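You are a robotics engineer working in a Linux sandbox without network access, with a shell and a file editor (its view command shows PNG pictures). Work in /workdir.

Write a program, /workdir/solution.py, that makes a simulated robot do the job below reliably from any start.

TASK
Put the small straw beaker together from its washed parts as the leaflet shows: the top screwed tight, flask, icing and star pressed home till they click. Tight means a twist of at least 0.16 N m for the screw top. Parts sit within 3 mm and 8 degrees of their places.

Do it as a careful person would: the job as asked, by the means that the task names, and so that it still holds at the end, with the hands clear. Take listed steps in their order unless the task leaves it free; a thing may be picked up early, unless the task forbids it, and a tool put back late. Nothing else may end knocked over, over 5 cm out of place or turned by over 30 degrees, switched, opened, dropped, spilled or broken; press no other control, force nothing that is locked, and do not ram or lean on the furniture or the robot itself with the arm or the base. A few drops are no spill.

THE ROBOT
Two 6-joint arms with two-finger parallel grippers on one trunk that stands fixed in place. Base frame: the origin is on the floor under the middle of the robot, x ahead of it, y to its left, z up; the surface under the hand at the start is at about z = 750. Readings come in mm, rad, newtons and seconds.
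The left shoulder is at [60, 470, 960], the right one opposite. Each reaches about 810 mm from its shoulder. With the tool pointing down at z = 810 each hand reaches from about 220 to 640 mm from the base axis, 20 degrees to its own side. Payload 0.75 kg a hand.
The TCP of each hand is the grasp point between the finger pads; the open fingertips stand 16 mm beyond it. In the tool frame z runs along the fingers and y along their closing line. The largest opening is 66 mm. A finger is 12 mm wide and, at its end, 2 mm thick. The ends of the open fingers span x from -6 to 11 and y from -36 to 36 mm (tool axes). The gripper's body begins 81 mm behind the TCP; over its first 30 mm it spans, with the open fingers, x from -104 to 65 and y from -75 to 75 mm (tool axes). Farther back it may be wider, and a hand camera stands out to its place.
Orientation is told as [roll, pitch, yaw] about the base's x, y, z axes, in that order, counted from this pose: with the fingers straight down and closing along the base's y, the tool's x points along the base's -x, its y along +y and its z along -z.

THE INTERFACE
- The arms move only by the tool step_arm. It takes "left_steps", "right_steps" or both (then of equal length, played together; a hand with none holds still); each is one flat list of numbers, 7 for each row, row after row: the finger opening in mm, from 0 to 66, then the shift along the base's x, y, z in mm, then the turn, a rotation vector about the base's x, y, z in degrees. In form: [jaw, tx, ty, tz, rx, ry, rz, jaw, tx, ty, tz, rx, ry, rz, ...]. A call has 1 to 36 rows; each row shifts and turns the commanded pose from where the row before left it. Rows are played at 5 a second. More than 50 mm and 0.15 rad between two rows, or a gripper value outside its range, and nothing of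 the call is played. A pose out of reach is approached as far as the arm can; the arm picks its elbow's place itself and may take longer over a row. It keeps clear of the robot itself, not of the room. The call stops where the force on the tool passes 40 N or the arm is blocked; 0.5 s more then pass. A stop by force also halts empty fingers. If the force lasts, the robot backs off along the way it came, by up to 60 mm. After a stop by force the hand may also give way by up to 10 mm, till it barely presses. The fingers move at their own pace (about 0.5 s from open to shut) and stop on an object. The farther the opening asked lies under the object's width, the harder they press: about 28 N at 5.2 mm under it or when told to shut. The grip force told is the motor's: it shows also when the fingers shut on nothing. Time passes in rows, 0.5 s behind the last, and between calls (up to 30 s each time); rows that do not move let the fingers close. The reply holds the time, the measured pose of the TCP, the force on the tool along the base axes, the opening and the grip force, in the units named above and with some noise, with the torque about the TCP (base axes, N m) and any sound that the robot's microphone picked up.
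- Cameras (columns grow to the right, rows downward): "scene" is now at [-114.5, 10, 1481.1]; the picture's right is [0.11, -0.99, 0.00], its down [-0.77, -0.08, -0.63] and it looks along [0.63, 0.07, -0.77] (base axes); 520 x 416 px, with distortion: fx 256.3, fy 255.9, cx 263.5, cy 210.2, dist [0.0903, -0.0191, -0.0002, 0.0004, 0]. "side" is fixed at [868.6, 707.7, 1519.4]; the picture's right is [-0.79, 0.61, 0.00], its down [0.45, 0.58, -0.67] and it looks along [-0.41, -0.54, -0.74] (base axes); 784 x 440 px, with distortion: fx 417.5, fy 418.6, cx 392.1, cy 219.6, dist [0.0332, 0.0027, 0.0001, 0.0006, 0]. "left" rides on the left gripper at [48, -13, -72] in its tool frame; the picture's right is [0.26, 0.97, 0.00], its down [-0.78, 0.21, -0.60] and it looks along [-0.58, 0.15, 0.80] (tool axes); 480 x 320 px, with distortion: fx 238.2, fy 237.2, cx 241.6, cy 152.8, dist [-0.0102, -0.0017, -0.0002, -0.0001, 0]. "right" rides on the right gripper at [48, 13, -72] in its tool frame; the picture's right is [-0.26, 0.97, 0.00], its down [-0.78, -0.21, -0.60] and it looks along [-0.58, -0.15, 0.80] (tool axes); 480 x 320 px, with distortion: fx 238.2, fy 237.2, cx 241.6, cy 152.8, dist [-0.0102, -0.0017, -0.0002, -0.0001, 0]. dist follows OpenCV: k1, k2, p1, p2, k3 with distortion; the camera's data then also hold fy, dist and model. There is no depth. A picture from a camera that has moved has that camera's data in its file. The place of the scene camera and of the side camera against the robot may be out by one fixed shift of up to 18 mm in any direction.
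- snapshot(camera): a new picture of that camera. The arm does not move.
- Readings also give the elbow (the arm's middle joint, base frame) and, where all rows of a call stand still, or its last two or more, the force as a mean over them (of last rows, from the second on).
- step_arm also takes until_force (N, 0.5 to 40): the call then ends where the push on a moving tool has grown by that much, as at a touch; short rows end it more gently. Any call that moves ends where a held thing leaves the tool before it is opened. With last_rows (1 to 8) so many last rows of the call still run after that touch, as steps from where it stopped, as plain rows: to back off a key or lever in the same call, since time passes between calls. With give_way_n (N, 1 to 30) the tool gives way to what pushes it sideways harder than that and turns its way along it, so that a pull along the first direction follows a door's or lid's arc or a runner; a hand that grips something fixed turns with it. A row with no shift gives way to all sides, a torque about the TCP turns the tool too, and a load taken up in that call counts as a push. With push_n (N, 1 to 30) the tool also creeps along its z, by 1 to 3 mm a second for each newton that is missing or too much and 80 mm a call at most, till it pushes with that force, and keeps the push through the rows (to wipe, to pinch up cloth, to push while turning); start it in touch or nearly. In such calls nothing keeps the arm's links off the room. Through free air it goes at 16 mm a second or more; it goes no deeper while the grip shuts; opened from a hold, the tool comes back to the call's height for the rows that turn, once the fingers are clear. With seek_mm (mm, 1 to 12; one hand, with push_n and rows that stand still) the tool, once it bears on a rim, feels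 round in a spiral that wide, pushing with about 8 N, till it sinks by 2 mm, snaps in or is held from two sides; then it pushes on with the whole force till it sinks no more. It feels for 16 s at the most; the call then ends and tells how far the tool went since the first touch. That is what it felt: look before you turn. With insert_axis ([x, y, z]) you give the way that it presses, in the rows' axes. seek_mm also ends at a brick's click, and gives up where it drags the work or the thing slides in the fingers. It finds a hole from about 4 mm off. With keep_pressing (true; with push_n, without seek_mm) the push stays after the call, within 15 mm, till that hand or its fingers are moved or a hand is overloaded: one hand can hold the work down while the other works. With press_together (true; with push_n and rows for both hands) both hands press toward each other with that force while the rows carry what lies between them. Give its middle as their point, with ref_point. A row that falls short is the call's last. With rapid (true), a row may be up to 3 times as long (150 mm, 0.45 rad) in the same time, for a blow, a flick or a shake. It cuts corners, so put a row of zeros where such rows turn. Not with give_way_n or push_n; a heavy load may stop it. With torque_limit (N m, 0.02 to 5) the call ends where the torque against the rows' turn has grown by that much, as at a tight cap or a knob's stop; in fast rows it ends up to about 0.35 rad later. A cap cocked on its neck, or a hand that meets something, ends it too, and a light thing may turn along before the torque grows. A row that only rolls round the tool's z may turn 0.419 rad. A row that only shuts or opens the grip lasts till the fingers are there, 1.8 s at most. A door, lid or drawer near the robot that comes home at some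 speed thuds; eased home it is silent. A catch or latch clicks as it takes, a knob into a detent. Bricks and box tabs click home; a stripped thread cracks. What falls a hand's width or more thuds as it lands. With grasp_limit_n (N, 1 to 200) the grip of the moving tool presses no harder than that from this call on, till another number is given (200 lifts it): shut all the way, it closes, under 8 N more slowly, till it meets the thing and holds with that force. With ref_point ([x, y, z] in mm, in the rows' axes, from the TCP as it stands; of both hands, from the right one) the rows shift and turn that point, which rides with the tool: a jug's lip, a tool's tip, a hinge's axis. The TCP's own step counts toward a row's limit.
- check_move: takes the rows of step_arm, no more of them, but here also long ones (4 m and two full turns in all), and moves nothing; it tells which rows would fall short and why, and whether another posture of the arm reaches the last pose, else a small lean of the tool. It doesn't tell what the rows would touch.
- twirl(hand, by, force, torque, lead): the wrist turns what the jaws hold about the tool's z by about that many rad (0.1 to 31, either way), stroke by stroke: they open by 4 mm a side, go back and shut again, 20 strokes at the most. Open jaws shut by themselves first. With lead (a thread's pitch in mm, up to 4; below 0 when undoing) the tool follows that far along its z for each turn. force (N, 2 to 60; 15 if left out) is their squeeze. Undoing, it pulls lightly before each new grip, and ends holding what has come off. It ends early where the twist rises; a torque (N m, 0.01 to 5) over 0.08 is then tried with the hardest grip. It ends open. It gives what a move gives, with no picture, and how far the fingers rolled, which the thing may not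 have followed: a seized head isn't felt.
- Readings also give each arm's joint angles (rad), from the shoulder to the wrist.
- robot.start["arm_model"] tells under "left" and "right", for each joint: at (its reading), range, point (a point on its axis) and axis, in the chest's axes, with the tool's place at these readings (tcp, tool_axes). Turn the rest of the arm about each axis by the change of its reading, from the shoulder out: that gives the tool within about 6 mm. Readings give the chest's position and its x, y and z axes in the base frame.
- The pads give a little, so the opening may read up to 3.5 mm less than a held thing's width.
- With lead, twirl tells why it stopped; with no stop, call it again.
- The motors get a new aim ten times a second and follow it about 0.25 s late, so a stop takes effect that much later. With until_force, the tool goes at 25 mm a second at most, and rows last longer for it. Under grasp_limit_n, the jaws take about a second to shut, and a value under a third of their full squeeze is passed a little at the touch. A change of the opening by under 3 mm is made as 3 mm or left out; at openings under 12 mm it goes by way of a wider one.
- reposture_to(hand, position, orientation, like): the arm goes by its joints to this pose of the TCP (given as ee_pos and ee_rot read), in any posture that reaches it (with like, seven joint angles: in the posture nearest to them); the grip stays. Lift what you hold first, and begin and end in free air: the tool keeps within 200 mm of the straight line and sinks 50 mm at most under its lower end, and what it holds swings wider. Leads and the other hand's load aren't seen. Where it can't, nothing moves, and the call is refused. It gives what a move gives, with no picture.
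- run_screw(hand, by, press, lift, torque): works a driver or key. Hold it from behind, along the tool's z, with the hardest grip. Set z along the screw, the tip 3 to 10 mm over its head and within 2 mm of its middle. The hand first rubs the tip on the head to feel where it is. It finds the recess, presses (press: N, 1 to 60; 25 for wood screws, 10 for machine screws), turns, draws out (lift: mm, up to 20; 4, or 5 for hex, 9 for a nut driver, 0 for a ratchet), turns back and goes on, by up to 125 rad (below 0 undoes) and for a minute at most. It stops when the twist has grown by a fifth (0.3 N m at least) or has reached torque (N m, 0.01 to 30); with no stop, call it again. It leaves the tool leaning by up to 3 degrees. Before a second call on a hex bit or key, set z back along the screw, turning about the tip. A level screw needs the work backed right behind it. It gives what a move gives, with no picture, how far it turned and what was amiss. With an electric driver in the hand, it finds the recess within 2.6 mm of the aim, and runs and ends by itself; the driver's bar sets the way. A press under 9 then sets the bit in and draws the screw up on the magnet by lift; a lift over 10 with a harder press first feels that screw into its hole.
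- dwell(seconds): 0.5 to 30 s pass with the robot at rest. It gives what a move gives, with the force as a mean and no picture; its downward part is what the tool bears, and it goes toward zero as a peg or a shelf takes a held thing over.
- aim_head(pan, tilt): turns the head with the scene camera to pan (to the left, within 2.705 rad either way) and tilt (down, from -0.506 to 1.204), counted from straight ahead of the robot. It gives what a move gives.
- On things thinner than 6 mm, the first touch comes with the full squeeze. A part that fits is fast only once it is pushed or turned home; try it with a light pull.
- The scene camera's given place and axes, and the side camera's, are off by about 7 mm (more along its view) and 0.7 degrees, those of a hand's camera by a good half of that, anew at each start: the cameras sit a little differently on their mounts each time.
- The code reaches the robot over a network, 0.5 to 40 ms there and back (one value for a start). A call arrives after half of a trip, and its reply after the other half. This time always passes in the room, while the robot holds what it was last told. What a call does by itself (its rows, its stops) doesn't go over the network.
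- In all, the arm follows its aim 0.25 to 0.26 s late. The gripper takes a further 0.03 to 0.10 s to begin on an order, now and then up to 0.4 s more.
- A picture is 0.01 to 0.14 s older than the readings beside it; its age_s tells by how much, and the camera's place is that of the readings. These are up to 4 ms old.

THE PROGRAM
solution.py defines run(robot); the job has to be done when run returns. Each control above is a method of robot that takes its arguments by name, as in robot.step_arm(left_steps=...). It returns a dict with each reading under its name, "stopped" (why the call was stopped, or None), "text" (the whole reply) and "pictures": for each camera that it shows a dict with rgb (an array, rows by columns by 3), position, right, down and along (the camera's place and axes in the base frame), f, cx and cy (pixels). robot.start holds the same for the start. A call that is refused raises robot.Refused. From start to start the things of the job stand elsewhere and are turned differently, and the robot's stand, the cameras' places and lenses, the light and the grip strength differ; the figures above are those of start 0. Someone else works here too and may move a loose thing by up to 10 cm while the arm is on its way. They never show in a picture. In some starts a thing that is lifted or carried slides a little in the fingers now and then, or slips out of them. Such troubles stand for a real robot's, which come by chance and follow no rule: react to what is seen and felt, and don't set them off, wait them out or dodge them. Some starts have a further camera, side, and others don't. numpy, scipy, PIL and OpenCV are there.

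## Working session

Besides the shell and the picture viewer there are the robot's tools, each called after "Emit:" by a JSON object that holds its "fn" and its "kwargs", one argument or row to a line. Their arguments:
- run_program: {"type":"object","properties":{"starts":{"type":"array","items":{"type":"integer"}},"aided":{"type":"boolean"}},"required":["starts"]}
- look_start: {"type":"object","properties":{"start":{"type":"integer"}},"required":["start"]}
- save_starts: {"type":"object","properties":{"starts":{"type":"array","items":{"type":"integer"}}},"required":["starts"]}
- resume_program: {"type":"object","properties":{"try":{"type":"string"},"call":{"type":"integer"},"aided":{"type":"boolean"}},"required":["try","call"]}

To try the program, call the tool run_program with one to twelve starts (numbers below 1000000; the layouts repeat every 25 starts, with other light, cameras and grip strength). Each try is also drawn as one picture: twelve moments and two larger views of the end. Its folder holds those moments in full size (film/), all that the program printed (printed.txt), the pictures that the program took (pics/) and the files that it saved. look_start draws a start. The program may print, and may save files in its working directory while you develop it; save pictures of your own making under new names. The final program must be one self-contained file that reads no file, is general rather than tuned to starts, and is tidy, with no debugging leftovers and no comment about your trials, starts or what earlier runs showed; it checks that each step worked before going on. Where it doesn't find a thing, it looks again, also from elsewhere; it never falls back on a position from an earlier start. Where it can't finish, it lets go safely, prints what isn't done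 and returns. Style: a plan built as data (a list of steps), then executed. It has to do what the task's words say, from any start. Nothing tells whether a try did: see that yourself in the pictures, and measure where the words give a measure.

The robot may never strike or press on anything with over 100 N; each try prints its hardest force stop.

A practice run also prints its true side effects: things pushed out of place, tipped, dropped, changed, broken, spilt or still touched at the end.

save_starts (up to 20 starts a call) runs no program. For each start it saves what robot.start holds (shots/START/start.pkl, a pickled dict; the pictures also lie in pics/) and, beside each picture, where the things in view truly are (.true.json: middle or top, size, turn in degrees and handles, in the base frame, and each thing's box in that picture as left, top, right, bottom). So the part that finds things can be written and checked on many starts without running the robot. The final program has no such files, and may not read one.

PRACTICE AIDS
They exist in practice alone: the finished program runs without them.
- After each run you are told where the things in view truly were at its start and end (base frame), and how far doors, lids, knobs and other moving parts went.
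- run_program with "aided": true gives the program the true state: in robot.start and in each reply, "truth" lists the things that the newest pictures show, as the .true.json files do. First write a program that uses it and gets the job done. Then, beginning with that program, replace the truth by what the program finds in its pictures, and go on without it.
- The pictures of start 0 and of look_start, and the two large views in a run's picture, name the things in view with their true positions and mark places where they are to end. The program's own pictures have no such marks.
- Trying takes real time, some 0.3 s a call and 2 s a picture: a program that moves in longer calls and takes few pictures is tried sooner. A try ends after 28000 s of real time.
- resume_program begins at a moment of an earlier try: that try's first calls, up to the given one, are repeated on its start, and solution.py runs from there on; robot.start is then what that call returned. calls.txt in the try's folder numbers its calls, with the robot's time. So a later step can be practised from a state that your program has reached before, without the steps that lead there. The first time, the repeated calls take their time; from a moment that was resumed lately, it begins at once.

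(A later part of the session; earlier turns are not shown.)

```bash
cd /workdir; cat src/d_find.py src/e_motion.py
```

```text
# ---------------------------------------------------------------- finding things

WHOLE_TABLE = ((200, -560), (860, 800))
UNSETTLED = (15, 15, 5, 5 * DEG, 5 * DEG, 15 * DEG)
LANDMARKS = ("band", "top", "icing", "sieve", "seal", "straw")


def background(level, hidden):
    """The level round each pixel: a wide median that hidden pixels do not sway."""
    small = cv2.resize(level, None, fx=0.25, fy=0.25, interpolation=cv2.INTER_AREA)
    low, span = small.min(), np.ptp(small) + 1e-3
    steps = np.where(hidden[::4, ::4], np.indices(small.shape).sum(0) % 2, (small - low) / span) * 255
    return cv2.resize(cv2.medianBlur(steps.astype(np.uint8), 41) * (span / 255) + low, level.shape[::-1])


class Evidence:
    """How much each pixel of a view looks like a part, where nothing known is in the picture."""

    def __init__(self, view, part, known=()):
        self.view, self.camera = view, view.camera()
        hidden = cv2.dilate(view.mask(*view.hands, *known), np.ones((5, 5))) > 0
        if part.colour is None:
            level = cv2.GaussianBlur(part.stands_out(view.rgb), None, 1)
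            looks = np.clip((level - background(level, hidden)) / 0.35, 0, 1)
        else:
            looks = likeness(view.rgb, part)
        self.map = np.dstack([looks * ~hidden, ~hidden]).astype(np.float32)

    def at(self, points):
        """The likeness and the visibility of points, both weighted by how large they are seen."""
        seen = apply(inverse(self.camera), points).astype(np.float32)
        pixels = self.view.project(seen).astype(np.float32)
        size = (seen[..., 2:] > 30) * (300 / np.maximum(seen[..., 2:], 250)) ** 2
        return cv2.remap(self.map, pixels, None, cv2.INTER_LINEAR) * size


def middle_of(part):
    return part.sparse.mean(0)


def resting(part, tilt, yaw, floor):
    """The part's pose as it rests on a floor, with its middle over the origin."""
    rotation = turn(yaw * Z) @ turn(tilt * DEG * X)
    return frame([*-(rotation @ middle_of(part))[:2], floor - (part.mesh.vertices @ rotation[2]).min()], rotation)


def likely_spots(evidence, part, area, floor, count):
    """The points of the area over which the pictures show the most of the part's looks."""
    height = apply(resting(part, part.rests[0], 0, floor), middle_of(part))[2]
    grid = np.stack(np.meshgrid(*(np.arange(low, high, 4.0) for low, high in zip(*area)), height), -1)[:, :, 0]
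    total = cv2.GaussianBlur(sum(each.at(grid) for each in evidence), None, part.mesh.radius / 9)
    share = total[..., 0] / (total[..., 1] + 0.15)
    peaks = (share >= cv2.dilate(share, np.ones((15, 15)))) & (share > 0.03)
    return grid[peaks][np.argsort(-share[peaks])[:count]] * [1, 1, 0]


def likely_poses(evidence, part, spot, floor, tilts):
    """For each way to lie, the poses near the spot that cover most of the part's looks, as (share, pose)."""
    points = part.sparse[np.random.default_rng(0).permutation(len(part.sparse))[:70]]
    steps = np.linspace(-0.6, 0.6, 11) * part.mesh.radius
    shifts = spot + np.array([(x, y, 0) for x in steps for y in steps])
    evidence = [each for each in evidence if each.at(shifts[None] + floor * Z)[..., 1].any()]
    found = []
    for tilt in tilts if evidence else ():
        period = 2 * np.pi if tilt % 180 else part.symmetry
        poses = [resting(part, tilt, yaw, floor) for yaw in np.arange(0, period + 0.01, 10 * DEG)]
        clouds = np.vstack([apply(pose, points) + shifts[:, None] for pose in poses])
        total = sum(each.at(clouds) for each in evidence).mean(1).reshape(len(poses), -1, 2)
        share = total[..., 0] / (total[..., 1] + 0.1)
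        merit = share * np.sqrt(total[..., 1])
        best = merit.max(1).argmax()
        for k in {best, (best + 18) % 36 if period > np.pi else best}:
            found.append((share[k, merit[k].argmax()], shifted(poses[k], shifts[merit[k].argmax()])))
    return found


def floor_under(part, spot, board):
    """The height that a part rests at there, and how closely it is known to lie flat on that."""
    if board is None:
        return TABLE, RESTING
    beyond = (np.abs(apply(inverse(board.pose), spot)[:2]) - BOARD_HALF).max()
    return TABLE + BOARD_THICKNESS * (beyond < 0), RESTING if beyond > part.mesh.radius else UNSETTLED


def locate(views, part, things, area=WHOLE_TABLE, racked=False):
    """Finds a part in calibrated views, among the things known so far; None where nothing fits."""
    others = [body for body in things.values() if body.part is not part]
    alike = [body for body in others if part.colour is None or body.part.colour == part.colour or body.part.name == "leaflet"]
    evidence = [Evidence(view, part, alike) for view in views]
    rack = TABLE + ON_BOARD[part.name][2, 3] if racked else None
    guesses = []
    for spot in likely_spots(evidence, part, area, rack or TABLE, 4):
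        floor, spread = (rack, RESTING) if racked else floor_under(part, spot, things.get("board"))
        guesses += [(share, pose, spread) for share, pose in likely_poses(evidence, part, spot, floor, [0] if racked else part.rests)]
    guesses.sort(key=lambda guess: -guess[0])
    best, top = None, 0.0
    for share, pose, spread in guesses[:6]:
        if share > max(0.1, 0.6 * guesses[0][0]):
            body = Body(part, pose, spread)
            seeing = [view for view in views if view.shows(body)]
            if seeing:
                matches = refine(seeing, [body], others, (14, 8, 4, 2), moving_views=False)
                agreed = support(matches, body, doubt=25)
                note(f"    guess {part.name} share {share:.2f} support {agreed:.2f} at {body.centre.round()} axis {body.pose[:3, 2].round(2)}")  #dbg
                if agreed > 0.35 and agreed * (0.5 + share) > top:
                    best, top = body, agreed * (0.5 + share)
    return best


def locate_leaflet(views):
    """The leaflet, as the pose that has the most brightness on its sheet and the least next to it."""
    part, random = PARTS["leaflet"], np.random.default_rng(0)
    evidence = [Evidence(view, part) for view in views]
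    across, up = np.array([(x, s) for x in (-245, -220, -200, -170, -60, 60, 170, 200, 220, 245) for s in (-35, -10, 10, 35, 150, 290)]).T
    points = np.c_[across, np.where(up > 0, 0.485, 1) * up, TABLE + np.maximum(0.875 * up, 0)]
    signs = np.where((np.abs(across) < 210) & (up > 0), 1, -1)
    tries = random.uniform((400, -400, -2.4), (850, 700, -0.7), (4000, 3))
    for spread in (40, 15, 6, 0):
        flat = (points[:, :2] @ [1, 1j]) * np.exp(1j * tries[:, 2:]) + tries[:, :2] @ [[1], [1j]]
        total = sum(each.at(np.dstack([flat.real, flat.imag, 0 * flat.real + points[:, 2]])) for each in evidence)
        best = tries[np.argsort(-(total[..., 0] - 0.15 * total[..., 1]) @ signs)[:20]]
        tries = np.repeat(best, 60, 0) + spread * random.normal(size=(1200, 3)) * [1, 1, 0.005]
    body = Body(part, frame([*best[0, :2], TABLE], turn(best[0, 2] * Z)))
    agreed = support(refine(views, [body], [], (14, 8, 4), moving_views=False), body)
    note(f"    leaflet {best[0]} {body.x} {agreed:.2f}")  #dbg
    return body


def rough_calibration(views):
    """Finds the round, coloured parts in each view alone and brings the arms to agree on where they stand."""
    matches, bodies = [], []
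    for part in (PARTS[name] for name in LANDMARKS):
        floor = TABLE + ON_BOARD.get(part.name, np.eye(4))[2, 3]
        sightings = []
        for view in views:
            evidence = [Evidence(view, part)]
            for spot in likely_spots(evidence, part, WHOLE_TABLE, floor, 2):
                for _, pose in likely_poses(evidence, part, spot, floor, [0]):
                    body = Body(part, pose, (20, 20, 8, 3 * DEG, 3 * DEG, 1e-3))
                    found = refine([view], [body], [], (10, 5, 2), moving_views=False)
                    if support(found, body, doubt=12) > 0.45:
                        sightings.append((pose[:3, 3] * [1, 1, 0], found[0]))
        if sightings:
            groups = [[(spot, m) for spot, m in sightings if np.linalg.norm(spot - middle) < 55] for middle, _ in sightings]
            spots, group = zip(*max(groups, key=lambda group: sum(m.agreed().sum() for _, m in group)))
            bodies.append(Body(part, shifted(resting(part, 0, 0, floor), np.mean(spots, 0)), (30, 30, *RESTING[2:5], 1e-3)))
            matches += [replace(m, body=bodies[-1]) for m in group]
            note(f"  landmark {part.name} {len(group)} of {len(sightings)} {[views.index(m.view) for m in group]}")  #dbg
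    matches += [match(view, finger, [], 3) for view in views for finger in view.fingers]
    for tolerance in (30, 10, 4, 1.5):
        adjust(matches, [*views[0].calibrations.values(), *bodies], tolerance)
    calibrate(views, bodies, (10, 5, 3))


def calibrate(views, bodies, reaches, others=()):
    """Fits the arms' calibrations and the bodies to all views together."""
    for reach in reaches:
        matches = [match(view, body, [*bodies, *others], reach) for view in views for body in bodies if view.shows(body)]
        matches += [match(view, finger, [], 3) for view in views for finger in view.fingers]
        adjust(matches, [*views[0].calibrations.values(), *bodies, *views], max(reach / 3, 0.5))
    return matches


def board_under(seal, straw):
    """The board, from two of the parts that are racked on it."""
    first, second = ON_BOARD["seal"][:3, 3], ON_BOARD["straw"][:3, 3]
    rotation = turn((heading(straw.centre - seal.centre) - heading(second - first)) * Z)
    return Body(PARTS["board"], frame([*(seal.centre - rotation @ first)[:2], TABLE], rotation))


def find_things(views):
    """Everything that the views show on the table; calibrates the arms on the way."""
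    rough_calibration(views)
    things = {"leaflet": locate_leaflet(views)}
    for names in ((*LANDMARKS, "loop"), ("collar", "star", "boot", "flask")):
        for name in names:
            body = locate(views, PARTS[name], things, racked=name in ON_BOARD)
            if body:
                things[name] = body
        if "board" not in things and "seal" in things and "straw" in things:
            things["board"] = board_under(things["seal"], things["straw"])
        matches = calibrate(views, list(things.values())[1:], (6, 3, 2), [things["leaflet"]])
    note("survey " + " ".join(f"{name} {support(matches, body):.2f}" for name, body in things.items()))  #dbg
    return things


# ---------------------------------------------------------------- moving the arms

JOINT_STIFFNESS = np.array([60, 350, 300, 15, 55, 15]) * 1000.0
JOINT_PLAY = np.array([7, 20, 12, 4, 2, 8]) / 1000.0
LINK_RADIUS = 45.0
PLATFORM_EDGE, PLATFORM_TOP = 186.0, 837.0
PARKED = {hand: joints_for(hand, frame((270, 440 * SIDE[hand], 1020), tool_rotation(-0.3 * SIDE[hand], 0.2))) for hand in HANDS}


class Setback(Exception):
    """Something did not go as planned; the step is taken again from a fresh look."""


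class Slip(Setback):
    """What the fingers held has left them."""


def strain(joints):
    """How awkward a posture is: next to a limit, stretched out, or with the wrist nearly straight."""
    if joints is None:
        return np.inf
    slack = np.minimum(joints - JOINT_LOW, JOINT_HIGH - joints)
    slack[1], slack[2], slack[4] = min(slack[1], joints[1] + 0.9), min(slack[2], joints[2] - 0.4), min(slack[4], joints[4] - 0.1)
    if slack.min() < 0.1:
        return np.inf
    return 0.03 * (slack ** -2.0).sum() + 0.15 * joints[3] ** 2 + 0.03 * joints[5] ** 2


def sag(joints):
    """How far the arm's weight bends its joints."""
    return np.array([0, 0.015, 0.01, 0, 0, 0])


def finger_distance(points, opening):
    """About how far points in the tool's frame are from the fingers."""
    x, y, z = points.T
    back, side = FINGER_TIP - z, np.abs(y) - opening / 2
    beyond = np.array([np.maximum(-back, back - 98),
                       np.maximum(-side, np.maximum(0.92 * (side - 1.8 - 0.44 * back), side - 28)),
                       np.maximum(np.maximum(0.94 * (-2.5 - 0.36 * back - x), 0.97 * (x - 9 - 0.24 * back)), np.abs(x) - 29)])
    return np.linalg.norm(np.maximum(beyond, 0), axis=0) + np.minimum(beyond.max(0), 0)


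def box_distance(points):
    beyond = np.abs(points[:, None] - HAND_BOXES.mean(1)) - np.diff(HAND_BOXES, axis=1)[:, 0] / 2
    return np.sqrt((np.maximum(beyond, 0) ** 2).sum(2).min(1))


def link_distance(points, start, end):
    along = np.clip((points - start) @ (end - start) / ((end - start) @ (end - start)), 0, 1)
    return np.linalg.norm(points - start - along[:, None] * (end - start), axis=1) - LINK_RADIUS


def hand_corners(opening):
    tips = [(x, y * (opening / 2 + 1.8), FINGER_TIP) for x in (-2.5, 9) for y in (-1, 1)]
    knuckles = [(x, y * (opening / 2 + 28), -44) for x in (-29, 29) for y in (-1, 1)]
    return np.vstack([tips, knuckles, HAND_PIECES[0].mesh.vertices])


def headroom(points):
    """How high the lowest of the points is over the table or the robot's platform."""
    over_platform = np.maximum(points[:, 2] - PLATFORM_TOP, points[:, 0] - PLATFORM_EDGE)
    return min(points[:, 2].min() - TABLE, over_platform.min())


class Room:
    """Points of everything that an arm has to keep clear of."""
    CELL, FAR = 24.0, 40.0

    def __init__(self, clouds):
        self.points = np.vstack([*clouds, (0, 0, -1000)])
        cells, self.cell_of = np.unique(np.round(self.points / self.CELL), axis=0, return_inverse=True)
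        self.cells, self.tree = cells * self.CELL, cKDTree(self.points)

    def gap(self, arm, joints, opening, load=None):
        """The least distance of the hand, the forearm and a load in the tool's frame from the points."""
        tool, elbow, wrist = arm.links(joints)

        def distance(points):
            local = apply(inverse(tool), points)
            bulky = np.minimum(box_distance(local), link_distance(points, elbow, wrist))
            return np.minimum(finger_distance(local, opening), bulky - 6)

        rough = distance(self.cells)
        near = self.points[(rough < min(rough.min() + self.CELL, self.FAR) + self.CELL)[self.cell_of.ravel()]]
        gap = min(distance(near).min(initial=self.FAR), headroom(apply(tool, hand_corners(opening))))
        if load is not None:
            carried = apply(tool, load)
            gap = min(gap, headroom(carried), self.tree.query(carried, distance_upper_bound=self.FAR)[0].min())
        return gap

    def hides(self, eye, point, spare):
        """Whether something stands between the eye and the last stretch before the point."""
        ray = point + np.arange(spare, np.linalg.norm(eye - point), 6)[:, None] * unit(eye - point)
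        return self.tree.query(ray, distance_upper_bound=10)[0].min(initial=10) < 10 or headroom(ray) < 25


class Arm:
    """One arm: its calibration, what it was last told, and what it holds."""

    def __init__(self, rig, hand):
        self.rig, self.hand = rig, hand
        self.calibration = Calibration(hand)
        self.aim, self.slack, self.jaw = self.joints, np.zeros(6), OPEN
        self.held = self.hold = None
        self.steadying = False

    @property
    def posture(self):
        reading, hand = self.rig.reading, self.hand
        rotation = Rotation.from_euler("xyz", reading[f"{hand}_ee_rot"]).as_matrix() @ TOOL_DOWN
        return Posture(frame(reading[f"{hand}_ee_pos"], rotation), np.delete(reading[f"{hand}_joint angles"], 2),
                       reading[f"{hand}_width"])

    @property
    def joints(self):
        posture = self.posture
        exact = joints_for(self.hand, posture.pose)
        return exact if exact is not None and np.abs(exact - posture.joints).max() < 0.03 else posture.joints

    @property
    def pose(self):
        return self.calibration.tool(self.posture)

    @property
    def force(self):
        return np.array(self.rig.reading[f"{self.hand}_ft_force"])

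    @property
    def held_pose(self):
        return self.pose @ self.held.pose

    @property
    def load(self):
        return None if self.held is None else apply(self.held.pose, self.held.part.sparse)

    def links(self, joints):
        tool, elbow, wrist = forward(self.hand, joints + self.calibration.zeros())
        base = self.calibration.base()
        return base @ tool, apply(base, elbow), apply(base, wrist)

    def solve(self, pose):
        joints = joints_for(self.hand, inverse(self.calibration.base()) @ pose)
        return None if joints is None else joints - self.calibration.zeros()

    def cloud(self, joints=None):
        """Points of the hand, its load and the forearm, as the other arm has to respect them."""
        tool, elbow, wrist = self.links(self.joints if joints is None else joints)
        pieces = [HAND_PIECES[side].sparse + side * self.posture.width / 2 * Y for side in (-1, 0, 1)]
        pieces += [] if self.held is None else [self.load]
        girth = LINK_RADIUS * np.vstack([np.eye(3), -np.eye(3)])
        return np.vstack([apply(tool, np.vstack(pieces)), *(np.linspace(elbow, wrist, 12) + out for out in girth)])

    def follow(self, postures, pace=40.0, rest=0, **options):
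        """Moves by the joints through the postures, at most pace mm a row."""
        poses = [forward(self.hand, self.aim)[0]]
        for start, end in zip([self.aim, *postures], postures):
            probes = [forward(self.hand, joints)[0] for joints in np.linspace(start, end, 9)]
            need = max(max(np.linalg.norm(b[:3, 3] - a[:3, 3]) / pace,
                           np.linalg.norm(rotvec_of(b[:3, :3] @ a[:3, :3].T)) / 0.14) for a, b in zip(probes, probes[1:]))
            count = int(max(8 * need, np.abs(end - start).max() / 0.16)) + 1
            poses += [forward(self.hand, joints)[0] for joints in np.linspace(start, end, count + 1)[1:]]
            self.aim, self.slack = end, np.clip(self.slack + end - start, -JOINT_PLAY / 2, JOINT_PLAY / 2)
        poses += poses[-1:] * rest
        rows = [[self.jaw, *(b - a)[:3, 3], *rotvec_of(b[:3, :3] @ a[:3, :3].T) / DEG] for a, b in zip(poses, poses[1:])]
        for first in range(0, len(rows), 36):
            steps = {f"{self.hand}_steps": np.ravel(rows[first:first + 36]).tolist()}
            reply = self.rig.call("step_arm", **steps, **options)
            if reply["stopped"]:
                self.aim = self.joints
                raise (Slip if "left the tool" in reply["stopped"] else Setback)(f"the {self.hand} arm {reply['stopped']}")

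    def settle(self):
        """Tells the arm outright the pose that it stands in, so that later rows count from a known one."""
        joints = self.joints
        pose = forward(self.hand, joints - sag(joints))[0]
        self.rig.call("reposture_to", hand=self.hand, position=pose[:3, 3].tolist(), like=np.insert(joints, 2, 0).tolist(),
                      orientation=Rotation.from_matrix(pose[:3, :3] @ TOOL_DOWN).as_euler("xyz").tolist())
        self.aim = joints - sag(joints)

    def set_jaw(self, opening, squeeze=200):
        self.jaw = float(opening)
        self.follow([], rest=3, grasp_limit_n=squeeze)

    def nudge(self, point, shift, twist=np.zeros(3), push=np.zeros(3)):
        """Shifts the aim, turns it about a point of the tool and adds a push there, taking up the joints' play."""
        aim = self.links(self.aim)[0]
        rotation = turn(twist) @ aim[:3, :3]
        joints = self.solve(frame(apply(aim, point) + shift - rotation @ point, rotation))
        if joints is None or np.abs(joints - self.aim).max() > 0.6:
            raise Setback(f"the {self.hand} arm is at the end of its reach")
        levers = [apply(self.links(self.aim + 1e-4 * joint)[0], point) - apply(aim, point) for joint in np.eye(6)]
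        change = joints - self.aim + 1e4 * np.dot(levers, push) / JOINT_STIFFNESS
        play = (np.sign(change) * JOINT_PLAY / 2 - self.slack) * np.minimum(np.abs(change) / 0.002, 1)
        self.follow([self.aim + change + play], pace=20)

    def miss(self, goal, point, way):
        """How far the point still has to go along the way, how far it is off that line, and the turn to make."""
        pose = self.pose
        miss = apply(goal, point) - apply(pose, point)
        twist = rotvec_of(goal[:3, :3] @ pose[:3, :3].T)
        return miss @ way, miss - (miss @ way) * way, twist * (np.linalg.norm(twist) > 0.7 * DEG)

    def glide(self, goal, way, point=np.zeros(3), within=1.5, pace=20.0, feel=7.0):
        """Steers a point of the tool along a line to the goal; gives the distance left if it met something."""
        free, stalled = -self.force @ way + 8, False
        for _ in range(45):
            ahead, aside, twist = self.miss(goal, point, way)
            off = np.linalg.norm(aside)
            note(f"   glide ahead {ahead:.1f} off {np.round(aside, 1)} twist {np.linalg.norm(twist) / DEG:.1f} push {-self.force @ way:.1f}")  #dbg
            if ahead < 0.7 and off < within:
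                break
            step = np.clip(0.7 * (ahead - 1), 1.0, pace)
            if stalled:
                self.nudge(point, step * way)
            else:
                step *= ahead >= 0.7 and off < within + 0.25 * ahead
                self.nudge(point, 0.7 * aside + step * way, 0.5 * twist)
            left, push = self.miss(goal, point, way)[0], -self.force @ way
            stalled = step > 0 and left > 0.7 and ahead - left < 0.3 * step
            if push > free + feel:
                self.nudge(point, -0.5 * step * way)
                note(f"   met at {left:.1f} push {push:.1f} free {free:.1f}")  #dbg
                return max(left, 0.1)
            if ahead - left > max(0.7 * step, 0.8):
                free = min(push, free + 1)
        return 0.0

    def press(self, goal, point, force, done):
        """Pushes a point of the tool straight down, ever harder, till done() or the force is reached."""
        start, added = self.force[2], 0
        while added < 2 * force and self.force[2] - start < force and self.force[2] < 32 and not done():
            _, aside, twist = self.miss(goal, point, -Z)
            self.nudge(point, 0.5 * aside, 0.4 * twist, -3 * Z)
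            added += 3
            note(f"   press {added} left {self.miss(goal, point, -Z)[0]:.1f} off {np.round(aside, 1)} force {self.force}")  #dbg
        self.nudge(point, np.zeros(3), push=np.clip(self.force[2] - start, 0, added) * Z)

    def raised(self, joints, height):
        """A posture with the tool higher, and nearer to the shoulder if need be."""
        pose = self.links(joints)[0]
        inward = unit((SHOULDER[self.hand] - pose[:3, 3]) * [1, 1, 0])
        for pull in (0, 0.3, 0.7):
            higher = self.solve(shifted(pose, height * (Z + pull * inward)))
            if strain(higher) < np.inf and np.abs(higher - joints).max() < 1.2:
                return higher
        return joints - height / 500 * np.eye(6)[1]

    def route(self, goal, room):
        """Postures that lead to the goal clear of the room, and well above the table between the ends."""
        ends, load, opening = [self.joints, goal], self.load, self.posture.width
        extent = hand_corners(opening) if load is None else np.vstack([hand_corners(opening), load])
        tools = [self.links(joints)[0] for joints in ends]
        gaps = np.array([room.gap(self, joints, opening, load) for joints in ends])
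        heights = np.array([headroom(apply(tool, extent)) for tool in tools])

        def clear(start, end):
            count = int(np.abs(end - start) @ [30, 30, 25, 10, 12, 6]) + 2
            for share in np.random.default_rng(0).permutation(np.linspace(0, 1, count)):
                joints = start + share * (end - start)
                tool = self.links(joints)[0]
                away = np.array([(tool - near)[:3, 3] for near in tools])
                floor = min(100, *(heights - 6 + 0.5 * np.linalg.norm(away[:, :2], axis=1)))
                margin = min(22, *(gaps - 3 + 0.12 * np.linalg.norm(away, axis=1)))
                if headroom(apply(tool, extent)) < floor or room.gap(self, joints, opening, load) < margin:
                    return False
            return True

        if clear(*ends):
            return [goal]
        random, trees = np.random.default_rng(0), [[[end]] for end in ends]
        for attempt in range(500):
            mine, theirs, scale = trees[attempt % 2], trees[1 - attempt % 2], min(attempt / 40, 1)
            path = mine[int(len(mine) * random.random() ** 2)]
            stop = self.raised(path[-1], random.uniform(40 - 40 * scale, 110))
            stop = stop + scale * (random.uniform(0, 0.5) * (PARKED[self.hand] - stop) * (random.random(6) < 0.6)
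                                   + random.normal(size=6) * [0.08, 0.06, 0.1, 0.1, 0.1, 0.2])
            if strain(stop) < np.inf and clear(path[-1], stop):
                mine.append([*path, stop])
                for rest in sorted(theirs, key=lambda rest: np.abs(rest[-1] - stop).sum())[:2]:
                    if clear(stop, rest[-1]):
                        return shortened([*path, stop, *rest[::-1]][::1 - attempt % 2 * 2], clear)
        return None


def shortened(path, clear):
    """The stops after the path's start, without those that can be passed by."""
    if len(path) == 1:
        return []
    farthest = next(k for k in range(len(path) - 1, 0, -1) if k == 1 or clear(path[0], path[k]))
    return [path[farthest], *shortened(path[farthest:], clear)]


class Rig:
    """The robot, its latest readings and what it has heard."""

    def __init__(self, robot):
        self.robot, self.reading, self.clicks = robot, robot.start, 0
        self.arms = {hand: Arm(self, hand) for hand in HANDS}
        for hand, arm in self.arms.items():
            view = self.view(hand, robot.start)
            arm.calibration.told_mount = inverse(arm.posture.pose) @ view.told
            calibrate_mount(view)

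    def call(self, control, **arguments):
        try:
            self.reading = getattr(self.robot, control)(**arguments)
        except self.robot.Refused as refusal:
            for arm in self.arms.values():
                arm.aim = arm.joints
            raise Setback(f"{control} was refused: {refusal}") from refusal
        self.clicks += any(sound in self.reading["text"] for sound in ("click", "snap"))
        log_reply(self.reading, self, arguments)  #dbg
        return self.reading

    def view(self, hand, reply=None):
        reply = reply or self.robot.snapshot(camera=hand)
        log_view(self, hand, reply)  #dbg
        return View(hand, reply["pictures"][hand], {name: arm.posture for name, arm in self.arms.items()},
                    {name: arm.calibration for name, arm in self.arms.items()})
```

```bash
cd /workdir; cat src/f_grasp.py src/g_job.py
```

```text
# ---------------------------------------------------------------- choosing grasps and viewpoints


@dataclass
class Hold:
    """A way to hold a part: its pose in the tool's frame."""
    grip: Grip
    pose: np.ndarray
    cost: float


@dataclass
class Move:
    """A grasp, and the pose that the part is to be set down in."""
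    cost: float
    arm: Arm
    hold: Hold
    opening: float
    place: np.ndarray


def holds_of(grips):
    for rank, grip in enumerate(grips):
        for lean, spin in itertools.product(grip.leans, grip.spins):
            rotation = tool_rotation(spin * DEG, lean * DEG)
            contact = [grip.aside, 0, grip.height] + grip.closing * rotation[:, 1]
            tool = frame(contact - rotation @ grip.pad, rotation)
            yield Hold(grip, inverse(tool), rank + (lean / 40) ** 2 + (lean < 0) * 0.5)


def way_in(tool):
    """The direction in which a hand comes to its grasp: along its own axis, but steeper if that leans little."""
    return unit(tool[:3, 2] * [1, 1, 1.6])


def backed_off(tool, distance):
    return shifted(tool, -distance * way_in(tool))


def best_opening(arm, joints, width, room, extras=(8, 14, 24)):
    """The opening round a part of that width that leaves the most room, and that room."""
    openings = sorted({min(OPEN, width + extra) for extra in extras}, reverse=True)
    gaps = [room.gap(arm, joints, opening) for opening in openings]
    best = int(np.argmax(np.round(gaps)))
    return openings[best], gaps[best]


def best_place(arm, part, hold, places, rise, room, margin=0.8):
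    """The cost and the pose of the place that suits the hold best, coming down from rise above it."""
    options = []
    for cost, place in places:
        tool = place @ inverse(hold.pose)
        low, high = arm.solve(tool), arm.solve(shifted(tool, (rise + 15) * Z))
        if max(strain(low), strain(high)) < np.inf and np.abs(high - low).max() < 1.0:
            options.append((cost + max(strain(low), strain(high)), place, low, high))
    load = apply(hold.pose, part.sparse)
    for cost, place, low, high in sorted(options, key=lambda option: option[0]):
        opening = hold.grip.width + (0 if hold.grip.closing else 4)
        if (min(room.gap(arm, joints, opening) for joints in (low, (low + high) / 2)) > margin
                and room.gap(arm, high, opening, load) > 6):
            return cost, place
    return np.inf, None


def best_grasp(arms, body, grips, others, placing=lambda arm, hold: (0, None)):
    """The best way to take hold of the body, counting in what placing it will cost; None if there is none."""
    options = []
    for hold in holds_of(grips):
        tool = body.pose @ inverse(hold.pose)
        if tool[2, 2] < 0.05 and abs(tool[2, 1]) < 0.55:
            for arm in arms:
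                joints = arm.solve(tool)
                options.append((hold.cost + strain(joints) + 12 * tool[2, 1] ** 2, arm, hold, tool, joints))
    own = apply(body.pose, body.part.cloud)
    room, alone, whole = Room(others), Room([own]), Room([*others, own])
    best, placed = Move(np.inf, None, None, 0, None), {}
    for cost, arm, hold, tool, joints in sorted(options, key=lambda option: option[0]):
        if cost >= best.cost:
            break
        kind = (arm.hand, hold.cost, id(hold.grip), id(hold) if body.part.symmetry else 0)
        if kind in placed and cost + placed[kind] >= best.cost:
            continue
        if strain(arm.solve(backed_off(tool, 60))) == np.inf or alone.gap(arm, joints, hold.grip.width + 5) < 0:
            continue
        opening, gap = best_opening(arm, joints, hold.grip.width, whole)
        above = [arm.solve(backed_off(tool, distance)) for distance in (12, 30, 60)]
        gap = min(gap, room.gap(arm, joints, hold.grip.width) + 1, *(whole.gap(arm, each, opening) for each in above))
        if gap < 1 or cost + 4 / gap >= best.cost:
            continue
        placed[kind], place = placing(arm, hold)
        if cost + 4 / gap + placed[kind] < best.cost:
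            best = Move(cost + 4 / gap + placed[kind], arm, hold, opening, place)
    return best if best.arm else None


def best_move(arms, body, places, rise, others):
    """The best way to take the body to one of the places, given as (cost, pose), or None."""
    room = Room(others)
    return best_grasp(arms, body, body.part.grips, others,
                      lambda arm, hold: best_place(arm, body.part, hold, places, rise, room))


def vantages(arm, point, room, elevation):
    """For each heading the best posture from which the arm's camera sees the point: (cost, heading, joints)."""
    camera, found = arm.calibration.mount()[:3, 3], []
    for yaw in np.arange(-180, 180, 15) * DEG:
        options = []
        for ray, slope, distance in itertools.product((18, 28, 38), (-8, 0, 10, 20), (180, 220, 270, 330)):
            rotation = tool_rotation(yaw, (90 - elevation - slope - ray) * DEG)
            eye = point - distance * rotation @ [-np.sin(ray * DEG), 0, np.cos(ray * DEG)]
            joints = arm.solve(frame(eye - rotation @ (camera * [1, 0, 1]), rotation))
            options.append((strain(joints) + distance / 50 + (slope / 14) ** 2 + (ray == 18), joints, eye))
        for cost, joints, eye in sorted(options, key=lambda option: option[0]):
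            if cost < np.inf and room.gap(arm, joints, OPEN) > 24 and not room.hides(eye, point, 48):
                found.append((cost, yaw, joints))
                break
    return found


def two_vantages(arm, point, room, elevation):
    """Two postures that see the point from different sides, the nearer one first."""
    pairs = [(a[0] + b[0] + 3 / (np.sin(a[1] - b[1]) ** 2 + 0.01), a[2], b[2])
             for a, b in itertools.combinations_with_replacement(vantages(arm, point, room, elevation), 2)]
    if not pairs:
        raise Setback(f"the {arm.hand} camera finds no place to look from")
    return sorted(min(pairs, key=lambda pair: pair[0])[1:], key=lambda joints: np.abs(joints - arm.joints).sum())


# ---------------------------------------------------------------- the job

SURVEY = {  # x, y, z of the hand, and the heading and lean of its fingers in degrees
    "left": [(360, 140, 980, -60, 30), (240, 220, 1020, -20, 0), (470, 220, 980, 40, 30), (510, 300, 1020, 60, 0),
             (510, 540, 1020, -60, 0), (240, 620, 1020, -20, 0)],
    "right": [(280, -60, 1020, 80, 0), (440, -140, 1020, -40, 0), (480, -140, 980, 40, 30), (510, -300, 1020, 60, 0),
              (240, -460, 980, 80, 30), (300, -360, 990, -10, 15)]}
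STANDING = (6, 6, 1.0, 0.7 * DEG, 0.7 * DEG, 0.1 * DEG)
SEATED = (0.6, 0.6, 0.4, 0.2 * DEG, 0.2 * DEG, 4 * DEG)
FRESH = (3, 3, 4, 3 * DEG, 3 * DEG, 6 * DEG)
HOVER = 16.0
TWIRL_HEIGHT = 28.0
STEADYING = [Grip(height, 52, 12, 40) for height in (80, 86)]


@dataclass
class Step:
    """A part goes down onto another one: gate is its height over that one where they meet, seat where it ends."""
    part: str
    onto: str = None
    gate: float = 0.0
    seat: float = 0.0
    finish: str = None
    in_line: bool = False
    slides: float = 0.0


class Job:
    def __init__(self, robot):
        self.rig = Rig(robot)
        self.arms = list(self.rig.arms.values())
        self.things, self.built = {}, {}

    # ---- getting about

    def other(self, arm):
        return self.rig.arms[OTHER[arm.hand]]

    def clouds(self, *without):
        return [apply(body.pose, body.part.cloud) for name, body in self.things.items() if name not in without]

    def make_way(self, arm, *goals):
        """Parks the other arm if it is near any of the arm's goals."""
        other = self.other(arm)
        room = Room([other.cloud()])
        if other.held is None and not other.steadying and min(room.gap(arm, goal, OPEN, arm.load) for goal in goals) < 18:
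            self.travel(other, PARKED[other.hand])

    def travel(self, arm, goal):
        if strain(goal) == np.inf:
            raise Setback(f"the {arm.hand} arm cannot reach there")
        self.make_way(arm, goal)
        other = self.other(arm)
        path = arm.route(goal, Room([*self.clouds(), other.cloud()]))
        if path is None and other.held is None and not other.steadying and goal is not PARKED[arm.hand]:
            self.travel(other, PARKED[other.hand])
            path = arm.route(goal, Room([*self.clouds(), other.cloud()]))
        if path is None:
            raise Setback(f"the {arm.hand} arm finds no free way")
        arm.follow([joints - sag(joints) for joints in path], pace=40 if arm.held is None else 30, rest=2)

    # ---- looking

    def survey(self):
        """Looks over the whole table, finds the things and calibrates the arms on them."""
        views = []
        for arm in self.arms:
            arm.settle()
            for x, y, z, yaw, lean in SURVEY[arm.hand]:
                self.travel(arm, arm.solve(frame((x, y, z), tool_rotation(yaw * DEG, lean * DEG))))
                views.append(self.rig.view(arm.hand))
        self.things = stub_survey(self, views)

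    def measure(self, views, bodies):
        matches = refine(views, bodies, [*self.things.values(), *(arm.held for arm in self.arms if arm.held)])
        sketch(self, views, matches, bodies)  #dbg
        return matches

    # ---- one step

    def places(self, step):
        """The poses that the step's part may end in, with their costs, and how high it has to come in."""
        if step.onto is None:
            return [(cost, frame(spot, turn(yaw * DEG * Z))) for cost, spot in self.building_spots()[:3]
                    for yaw in range(0, 360, 20)], 40
        onto = self.things[step.onto].pose
        seat = apply(onto, step.gate * Z) + (step.seat + step.slides - step.gate) * Z
        peak = max(apply(self.things[name].pose, PARTS[name].mesh.vertices)[:, 2].max() for name in self.built)
        if step.part == "collar":
            yaws = [(abs(off) / 8, (line + off) * DEG) for line in (0, 180) for off in (0, -15, 15, -30, 30)]
        elif step.in_line:
            yaws = [(0, heading(self.things["collar"].pose[:, 0]) + flip) for flip in (0, np.pi)]
        else:
            yaws = [(0, yaw * DEG) for yaw in range(0, 360, 10)]
        return [(cost, frame(seat, turn(yaw * Z))) for cost, yaw in yaws], peak - seat[2] + HOVER

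    def building_spots(self):
        """Free spots on the table that both hands reach, best first, as (cost, point)."""
        spots = np.array([(x, y, TABLE) for x in range(300, 460, 10) for y in range(-160, 220, 10)])
        gaps = cKDTree(np.vstack(self.clouds("boot"))[:, :2]).query(spots[:, :2])[0]
        reaches = np.sort([np.linalg.norm((spots - SHOULDER[hand])[:, :2], axis=1) for hand in HANDS], axis=0)
        costs = (np.maximum(100 - gaps, 0) / 18) ** 2 + (np.maximum(reaches[1] - 530, 0) / 45) ** 2
        return [(costs[k], spots[k]) for k in np.argsort(costs) if gaps[k] > 46 and reaches[0, k] < 550]

    def close_on(self, arm, tool, move):
        """Goes the last stretch to a grasp and shuts the fingers."""
        grip, way = move.hold.grip, way_in(tool)
        arm.jaw = move.opening
        arm.glide(backed_off(tool, grip.depth + 14), way, grip.pad, within=0.9)
        if arm.glide(tool, way, grip.pad, within=1.2, pace=6) > 3:
            raise Setback("the fingers met something on their way")
        arm.set_jaw(0, grip.squeeze)
        note(f" shut {arm.posture.width} force {self.rig.reading[arm.hand + '_gripper_force']} at {arm.miss(tool, grip.pad, way)[:2]}")  #dbg
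        if abs(arm.posture.width - grip.width) > 6:
            raise Setback("the fingers missed")

    def look_at_beaker(self, views, *fresh):
        """Measures the beaker as a whole, with parts just put on it and whatever the hands hold."""
        before = self.things["boot"].pose
        boot = Body(PARTS["boot"], frame(before[:3, 3] * [1, 1, 0] + TABLE * Z), STANDING)
        for name in fresh:
            self.things[name] = Body(PARTS[name], inverse(frame(before[:3, 3], swing(Z, before[:3, 2]))) @ self.things[name].pose,
                                     FRESH, base=boot)
        for name, height in self.built.items():
            seat = frame(height * Z, turn(heading(self.things[name].pose[:, 0]) * Z))
            self.things[name] = Body(PARTS[name], seat, SEATED, base=boot)
        self.things["boot"] = boot
        for arm in self.arms:
            arm.held = arm.held and arm.held.anew(HELD)
        beaker = [self.things[name] for name in self.built]
        others = [*(arm.held for arm in self.arms if arm.held), *(self.things[name] for name in fresh)]
        matches = self.measure(views, [*others, *beaker])
        return {"beaker": beaker and support(matches, *beaker), **{body.part.name: support(matches, body) for body in others}}

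    def pick(self, name, places, rise):
        """Takes the part up in a hold that suits one of the places; gives the move."""
        for _ in range(4):
            body = self.things[name]
            move = best_move(self.arms, body, places, rise, self.clouds(name))
            if move is None:
                raise Setback(f"no hand can take the {name} to its place")
            arm, grip = move.arm, move.hold.grip
            tool = body.pose @ inverse(move.hold.pose)
            note(f"pick {name} {arm.hand} cost {move.cost:.1f} open {move.opening} tool z {tool[:3, 2].round(2)} q {np.degrees(arm.solve(tool)).round()}")  #dbg
            self.make_way(arm, arm.solve(tool))
            arm.jaw = OPEN
            self.travel(arm, arm.solve(backed_off(tool, 60)))
            seen = self.things[name] = body.anew(LOOSE)
            if support(self.measure([self.rig.view(arm.hand)], [seen]), seen) > 0.55:
                break
            raise Setback(f"the {name} is not where it was")
        (self.pinch if name == "seal" else self.close_on)(arm, steadied(seen, body.pose) @ inverse(move.hold.pose), move)
        arm.held = Body(seen.part, inverse(arm.pose) @ steadied(seen, body.pose), HELD, arm.hand)
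        arm.hold = move.hold
        del self.things[name]
        lift = 56 if name == "straw" else 14
        arm.glide(shifted(arm.pose, lift * Z), Z, grip.pad, within=4, pace=10, feel=15)
        arm.follow([arm.raised(arm.aim, 30)], pace=15, rest=1)
        self.look_in_hand(arm)
        return move

    def look_in_hand(self, arm):
        """Measures how the part sits in the fingers, where it may have swivelled, slid or given way."""
        view, held, pad = self.rig.view(arm.hand), arm.held, arm.hold.grip.pad
        squashes = {held.x[6], 0.08, 0.16, 0.24} if held.part.soft else {0}
        best = (-1, None)
        for swivel, slide in sorted(itertools.product(range(-36, 37, 12), (0, 5, -4)), key=lambda at: abs(at[0]) + 2 * abs(at[1])):
            moved = frame(pad + slide * Z, turn(swivel * DEG * Y)) @ frame(-pad) @ held.pose
            for squash in squashes:
                guess = Body(held.part, moved, HELD, arm.hand, squash)
                best = max(best, (support(refine([view], [guess], []), guess), guess), key=lambda pair: pair[0])
            if best[0] > 0.75:
                break
        arm.held = best[1].anew(HELD)
        if support(self.measure([view], [arm.held]), arm.held) < 0.4:
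            raise Slip(f"the {held.part.name} is not seen in the fingers")

    def pinch(self, arm, tool, move):
        """Takes the seal by the top of its wall: the inner fingertip slides off the peg's edge into the gap."""
        pad = move.hold.grip.pad
        arm.jaw = 13
        arm.glide(shifted(tool, 4 * Z), -Z, pad, within=0.7)
        arm.glide(shifted(tool, -4.7 * Z), -Z, pad, within=1, pace=2.5, feel=4)
        arm.set_jaw(5)
        for depth in (2, 1.5):
            arm.nudge(pad, -depth * Z)
        arm.set_jaw(0)
        note(f" pinched {arm.posture.width} at {arm.miss(tool, pad, -Z)[:2]}")  #dbg
        if not 1 < arm.posture.width < 6:
            raise Setback("the fingers missed")

    def square_up(self, seat):
        """Shuts the fingers round the seal and the flange under it, one way and across, to centre the one on the other."""
        arm, first = min(itertools.product(self.arms, np.arange(0, 360, 15) * DEG), key=lambda way: sum(
            strain(way[0].solve(frame(seat[:3, 3] + 40 * Z, tool_rotation(way[1] + across)))) for across in (0, np.pi / 2)))
        for yaw in (first, first + np.pi / 2):
            rotation = tool_rotation(yaw)
            tool = frame(seat[:3, 3] - rotation @ [FINGER_MIDDLE, 0, FINGER_TIP - 3], rotation)
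            arm.jaw = 54
            self.travel(arm, arm.solve(shifted(tool, 24 * Z)))
            arm.glide(shifted(tool, 12 * Z), -Z, within=1.5)
            arm.glide(tool, -Z, within=1.2, pace=5)
            arm.set_jaw(0, 6)
            peek(self, OTHER[arm.hand], 'sq'); note(f"square {arm.posture.width} {DBG['truth']['seal']}")  #dbg
            arm.set_jaw(54)
            arm.glide(shifted(tool, 20 * Z), Z, within=4, pace=10)

    def line_up(self, arm, step):
        """Measures the held part and the beaker together, from two sides with the free hand's camera."""
        watcher, onto = self.other(arm), self.things[step.onto]
        point = apply(onto.pose, step.gate * Z) + 8 * Z
        lowered = arm.cloud() - (arm.held_pose[2, 3] - onto.pose[2, 3] - step.seat - step.slides) * Z
        views = []
        watcher.jaw = OPEN
        for joints in two_vantages(watcher, point, Room([*self.clouds(), arm.cloud(), lowered]), 26):
            self.travel(watcher, joints)
            views.append(self.rig.view(watcher.hand))
            views[-1].spread *= [7, 7, 7, 3, 3, 3]
        views.append(self.rig.view(arm.hand))
        seen = self.look_at_beaker(views)
        if seen[step.part] < 0.4 or seen["beaker"] < 0.4:
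            raise Setback(f"the {step.part} and the {step.onto} are not seen where they should be")

    def choose_place(self, arm, step):
        places, rise = self.places(step)
        hold = Hold(arm.hold.grip, arm.held.pose, 0)
        place = best_place(arm, arm.held.part, hold, places, rise, Room(self.clouds()), -2)[1]
        if place is None:
            raise Setback(f"the {step.part} sits too badly in the fingers")
        return place, rise

    def insert(self, arm, step):
        """Brings the held part over the beaker and lowers it to its seat."""
        place, rise = self.choose_place(arm, step)
        self.travel(arm, arm.solve(shifted(place, (rise + 14) * Z) @ inverse(arm.held.pose)))
        arm.glide(shifted(place, rise * Z) @ inverse(arm.held.pose), -Z, arm.held.pose[:3, 3], within=2)
        for attempt in range(5):
            self.line_up(arm, step)
            places, rise = self.places(step)
            place = min((pose for _, pose in places), key=lambda pose: angle_between(pose[:3, 0], place[:3, 0]))
            if not step.in_line:
                place = frame(place[:3, 3], swing(arm.held_pose[:3, 2], Z) @ arm.held_pose[:3, :3])
            foot, travel = arm.held.pose[:3, 3], step.gate - step.seat - step.slides
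            seated = place @ inverse(arm.held.pose)
            arm.glide(shifted(seated, (travel + 3) * Z), -Z, foot, within=0.4, pace=10)
            left = arm.glide(shifted(seated, max(travel - 4, 0) * Z), -Z, foot, within=0.7 if step.slides else 1.5, pace=2, feel=5)
            if left == 0 and (step.finish == "screw" or not step.slides):
                arm.glide(shifted(seated, -1 * Z), -Z, foot, within=3, pace=10, feel=6)
            left = arm.miss(seated, foot, -Z)[0]
            note(f" {step.part} attempt {attempt}: {left:.1f} of {travel:.1f} left; {arm.miss(seated, foot, -Z)[1].round(1)}")  #dbg
            peek(self, self.other(arm).hand, 'in')  #dbg
            if left < max(travel - 2.5, 2):
                return seated
            arm.glide(shifted(seated, (rise + 10) * Z), Z, foot, within=3, pace=8, feel=20)
            arm.glide(shifted(seated, rise * Z), -Z, foot, within=2)
        raise Setback(f"the {step.part} does not go onto the {step.onto}")

    def let_go(self, arm, slides=0.0):
        """Opens the fingers where the part is and backs away from it."""
        body = Body(arm.held.part, shifted(arm.held_pose, -slides * Z))
        self.things[body.part.name], arm.held = body, None
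        opening = best_opening(arm, arm.joints, arm.hold.grip.width, Room(self.clouds()),
                               (5,) if arm.hold.grip.corner else (5, 8, 14, 24))[0]
        arm.set_jaw(opening)
        self.back_away(arm)

    def back_away(self, arm):
        tool, pad = arm.pose, np.array([FINGER_MIDDLE, 0, FINGER_TIP])
        arm.glide(backed_off(tool, 22), -way_in(tool), pad, within=4, pace=8, feel=20)
        arm.follow([arm.solve(backed_off(tool, 60))], pace=15, rest=1)

    def misfit(self, step):
        """How far the part is over its seat and off its axis, and by how many degrees it leans."""
        onto = self.things[step.onto].pose if step.onto else frame(self.things[step.part].pose[:3, 3] * [1, 1, 0] + TABLE * Z)
        pose = inverse(onto) @ self.things[step.part].pose
        return pose[2, 3] - step.seat, np.hypot(*pose[:2, 3]), angle_between(pose[:3, 2], Z) / DEG

    def carry_out(self, step):
        arm = self.pick(step.part, *self.places(step)).arm
        if step.onto is None:
            place, rise = self.choose_place(arm, step)
            tool = place @ inverse(arm.held.pose)
            self.travel(arm, arm.solve(shifted(tool, rise * Z)))
            arm.glide(tool, -Z, arm.held.pose[:3, 3], within=3, pace=12)
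        else:
            seated = self.insert(arm, step)
            if step.finish == "click":
                clicks = self.rig.clicks
                arm.press(seated, arm.held.pose[:3, 3], 28, lambda: self.rig.clicks > clicks)
        self.let_go(arm, step.slides)
        self.look_at_beaker([self.rig.view(hand) for hand in (HANDS if step.onto else [arm.hand])], step.part)
        note(f"misfit {step.part} {np.round(self.misfit(step), 1)}")  #dbg
        if step.finish == "square" and self.misfit(step)[0] > 1.3:
            self.square_up(shifted(self.things[step.onto].pose, step.seat * Z))
        if step.finish == "screw":
            save_state(self, "screw")  #dbg
            self.screw(step)
        self.built[step.part] = self.built.get(step.onto, 0) + step.seat

    def screw(self, step):
        """One hand steadies the flask while the other, upright over the top, twirls it tight."""
        top, flask = self.things[step.part], self.things["flask"]
        options = []
        for turner in self.arms:
            tools = [frame(apply(top.pose, TWIRL_HEIGHT * Z), tool_rotation(yaw * DEG)) for yaw in range(0, 360, 10)]
            tool = min(tools, key=lambda tool: strain(turner.solve(tool)))
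            if strain(turner.solve(shifted(tool, 50 * Z))) < np.inf:
                sweep = [turner.cloud(turner.solve(tool) + roll * np.eye(6)[5]) for roll in np.linspace(-3, 3, 9)]
                move = best_grasp([self.other(turner)], flask, STEADYING, [*self.clouds("flask"), *sweep])
                if move:
                    options.append((move.cost + strain(turner.solve(tool)), turner, tool, move))
        if not options:
            raise Setback("the hands cannot get at the top and the flask together")
        _, turner, tool, move = min(options, key=lambda option: option[0])
        holder = move.arm
        note(f"screw {turner.hand} holder cost {move.cost:.1f} z {(flask.pose @ inverse(move.hold.pose))[:3, 2].round(2)} open {move.opening}")  #dbg
        turner.jaw = holder.jaw = OPEN
        self.travel(holder, holder.solve(backed_off(flask.pose @ inverse(move.hold.pose), 70)))
        holder.steadying = True
        self.travel(turner, turner.solve(shifted(tool, 50 * Z)))
        self.look_at_beaker([self.rig.view(arm.hand) for arm in self.arms], step.part)
        self.close_on(holder, steadied(self.things["flask"], flask.pose) @ inverse(move.hold.pose), move)
        self.look_at_beaker([self.rig.view(arm.hand) for arm in self.arms], step.part)
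        tool = frame(apply(self.things[step.part].pose, TWIRL_HEIGHT * Z), tool[:3, :3])
        turner.glide(shifted(tool, 20 * Z), -Z, within=0.8)
        turner.glide(tool, -Z, within=0.8, pace=6)
        for _ in range(4):
            reply = self.rig.call("twirl", hand=turner.hand, by=6.0, force=20, torque=0.3, lead=3)
            note(f"twirled {reply['stopped']} w {turner.posture.width} {turner.miss(tool, np.zeros(3), -Z)} F {turner.force} {holder.force} q {np.degrees(turner.joints).round()} T {reply[turner.hand + '_wrist_torque']}")  #dbg
            peek(self, turner.hand, 'tw'); note(str(DBG['truth']['top']) + str(DBG['truth']['flask']))  #dbg
            if reply["stopped"] or "twist" in reply["text"]:
                break
        turner.aim = turner.joints
        turner.set_jaw(OPEN)
        self.back_away(turner)
        holder.set_jaw(OPEN)
        holder.steadying = False
        self.back_away(holder)


def steadied(body, before):
    """The body's pose; a round one is spun back about its axis to how it was taken to lie before."""
    pose = body.pose
    if body.part.symmetry:
        return pose
    return frame(pose[:3, 3], swing(before[:3, 2], pose[:3, 2]) @ before[:3, :3])


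PLAN = [
    Step("boot"),
    Step("flask", "boot", gate=35.3, seat=5, finish="click"),
    Step("band", "flask", gate=108, seat=30.3, slides=70),
    Step("collar", "flask", gate=133, seat=109.5),
    Step("sieve", "flask", gate=134, seat=38.8),
    Step("seal", "sieve", gate=101, seat=97.6, slides=2.5, finish="square"),
    Step("top", "seal", gate=4.8, seat=-18.4, slides=6, finish="screw"),
    Step("straw", "top", gate=39, seat=-67.5),
    Step("loop", "top", gate=39, seat=27.4, in_line=True),
    Step("icing", "straw", gate=125, seat=99, finish="click"),
    Step("star", "straw", gate=139, seat=120, finish="click", in_line=True),
]


def run(robot):
    job = Job(robot)
    job.survey()
    for step in PLAN:
        job.carry_out(step)
```

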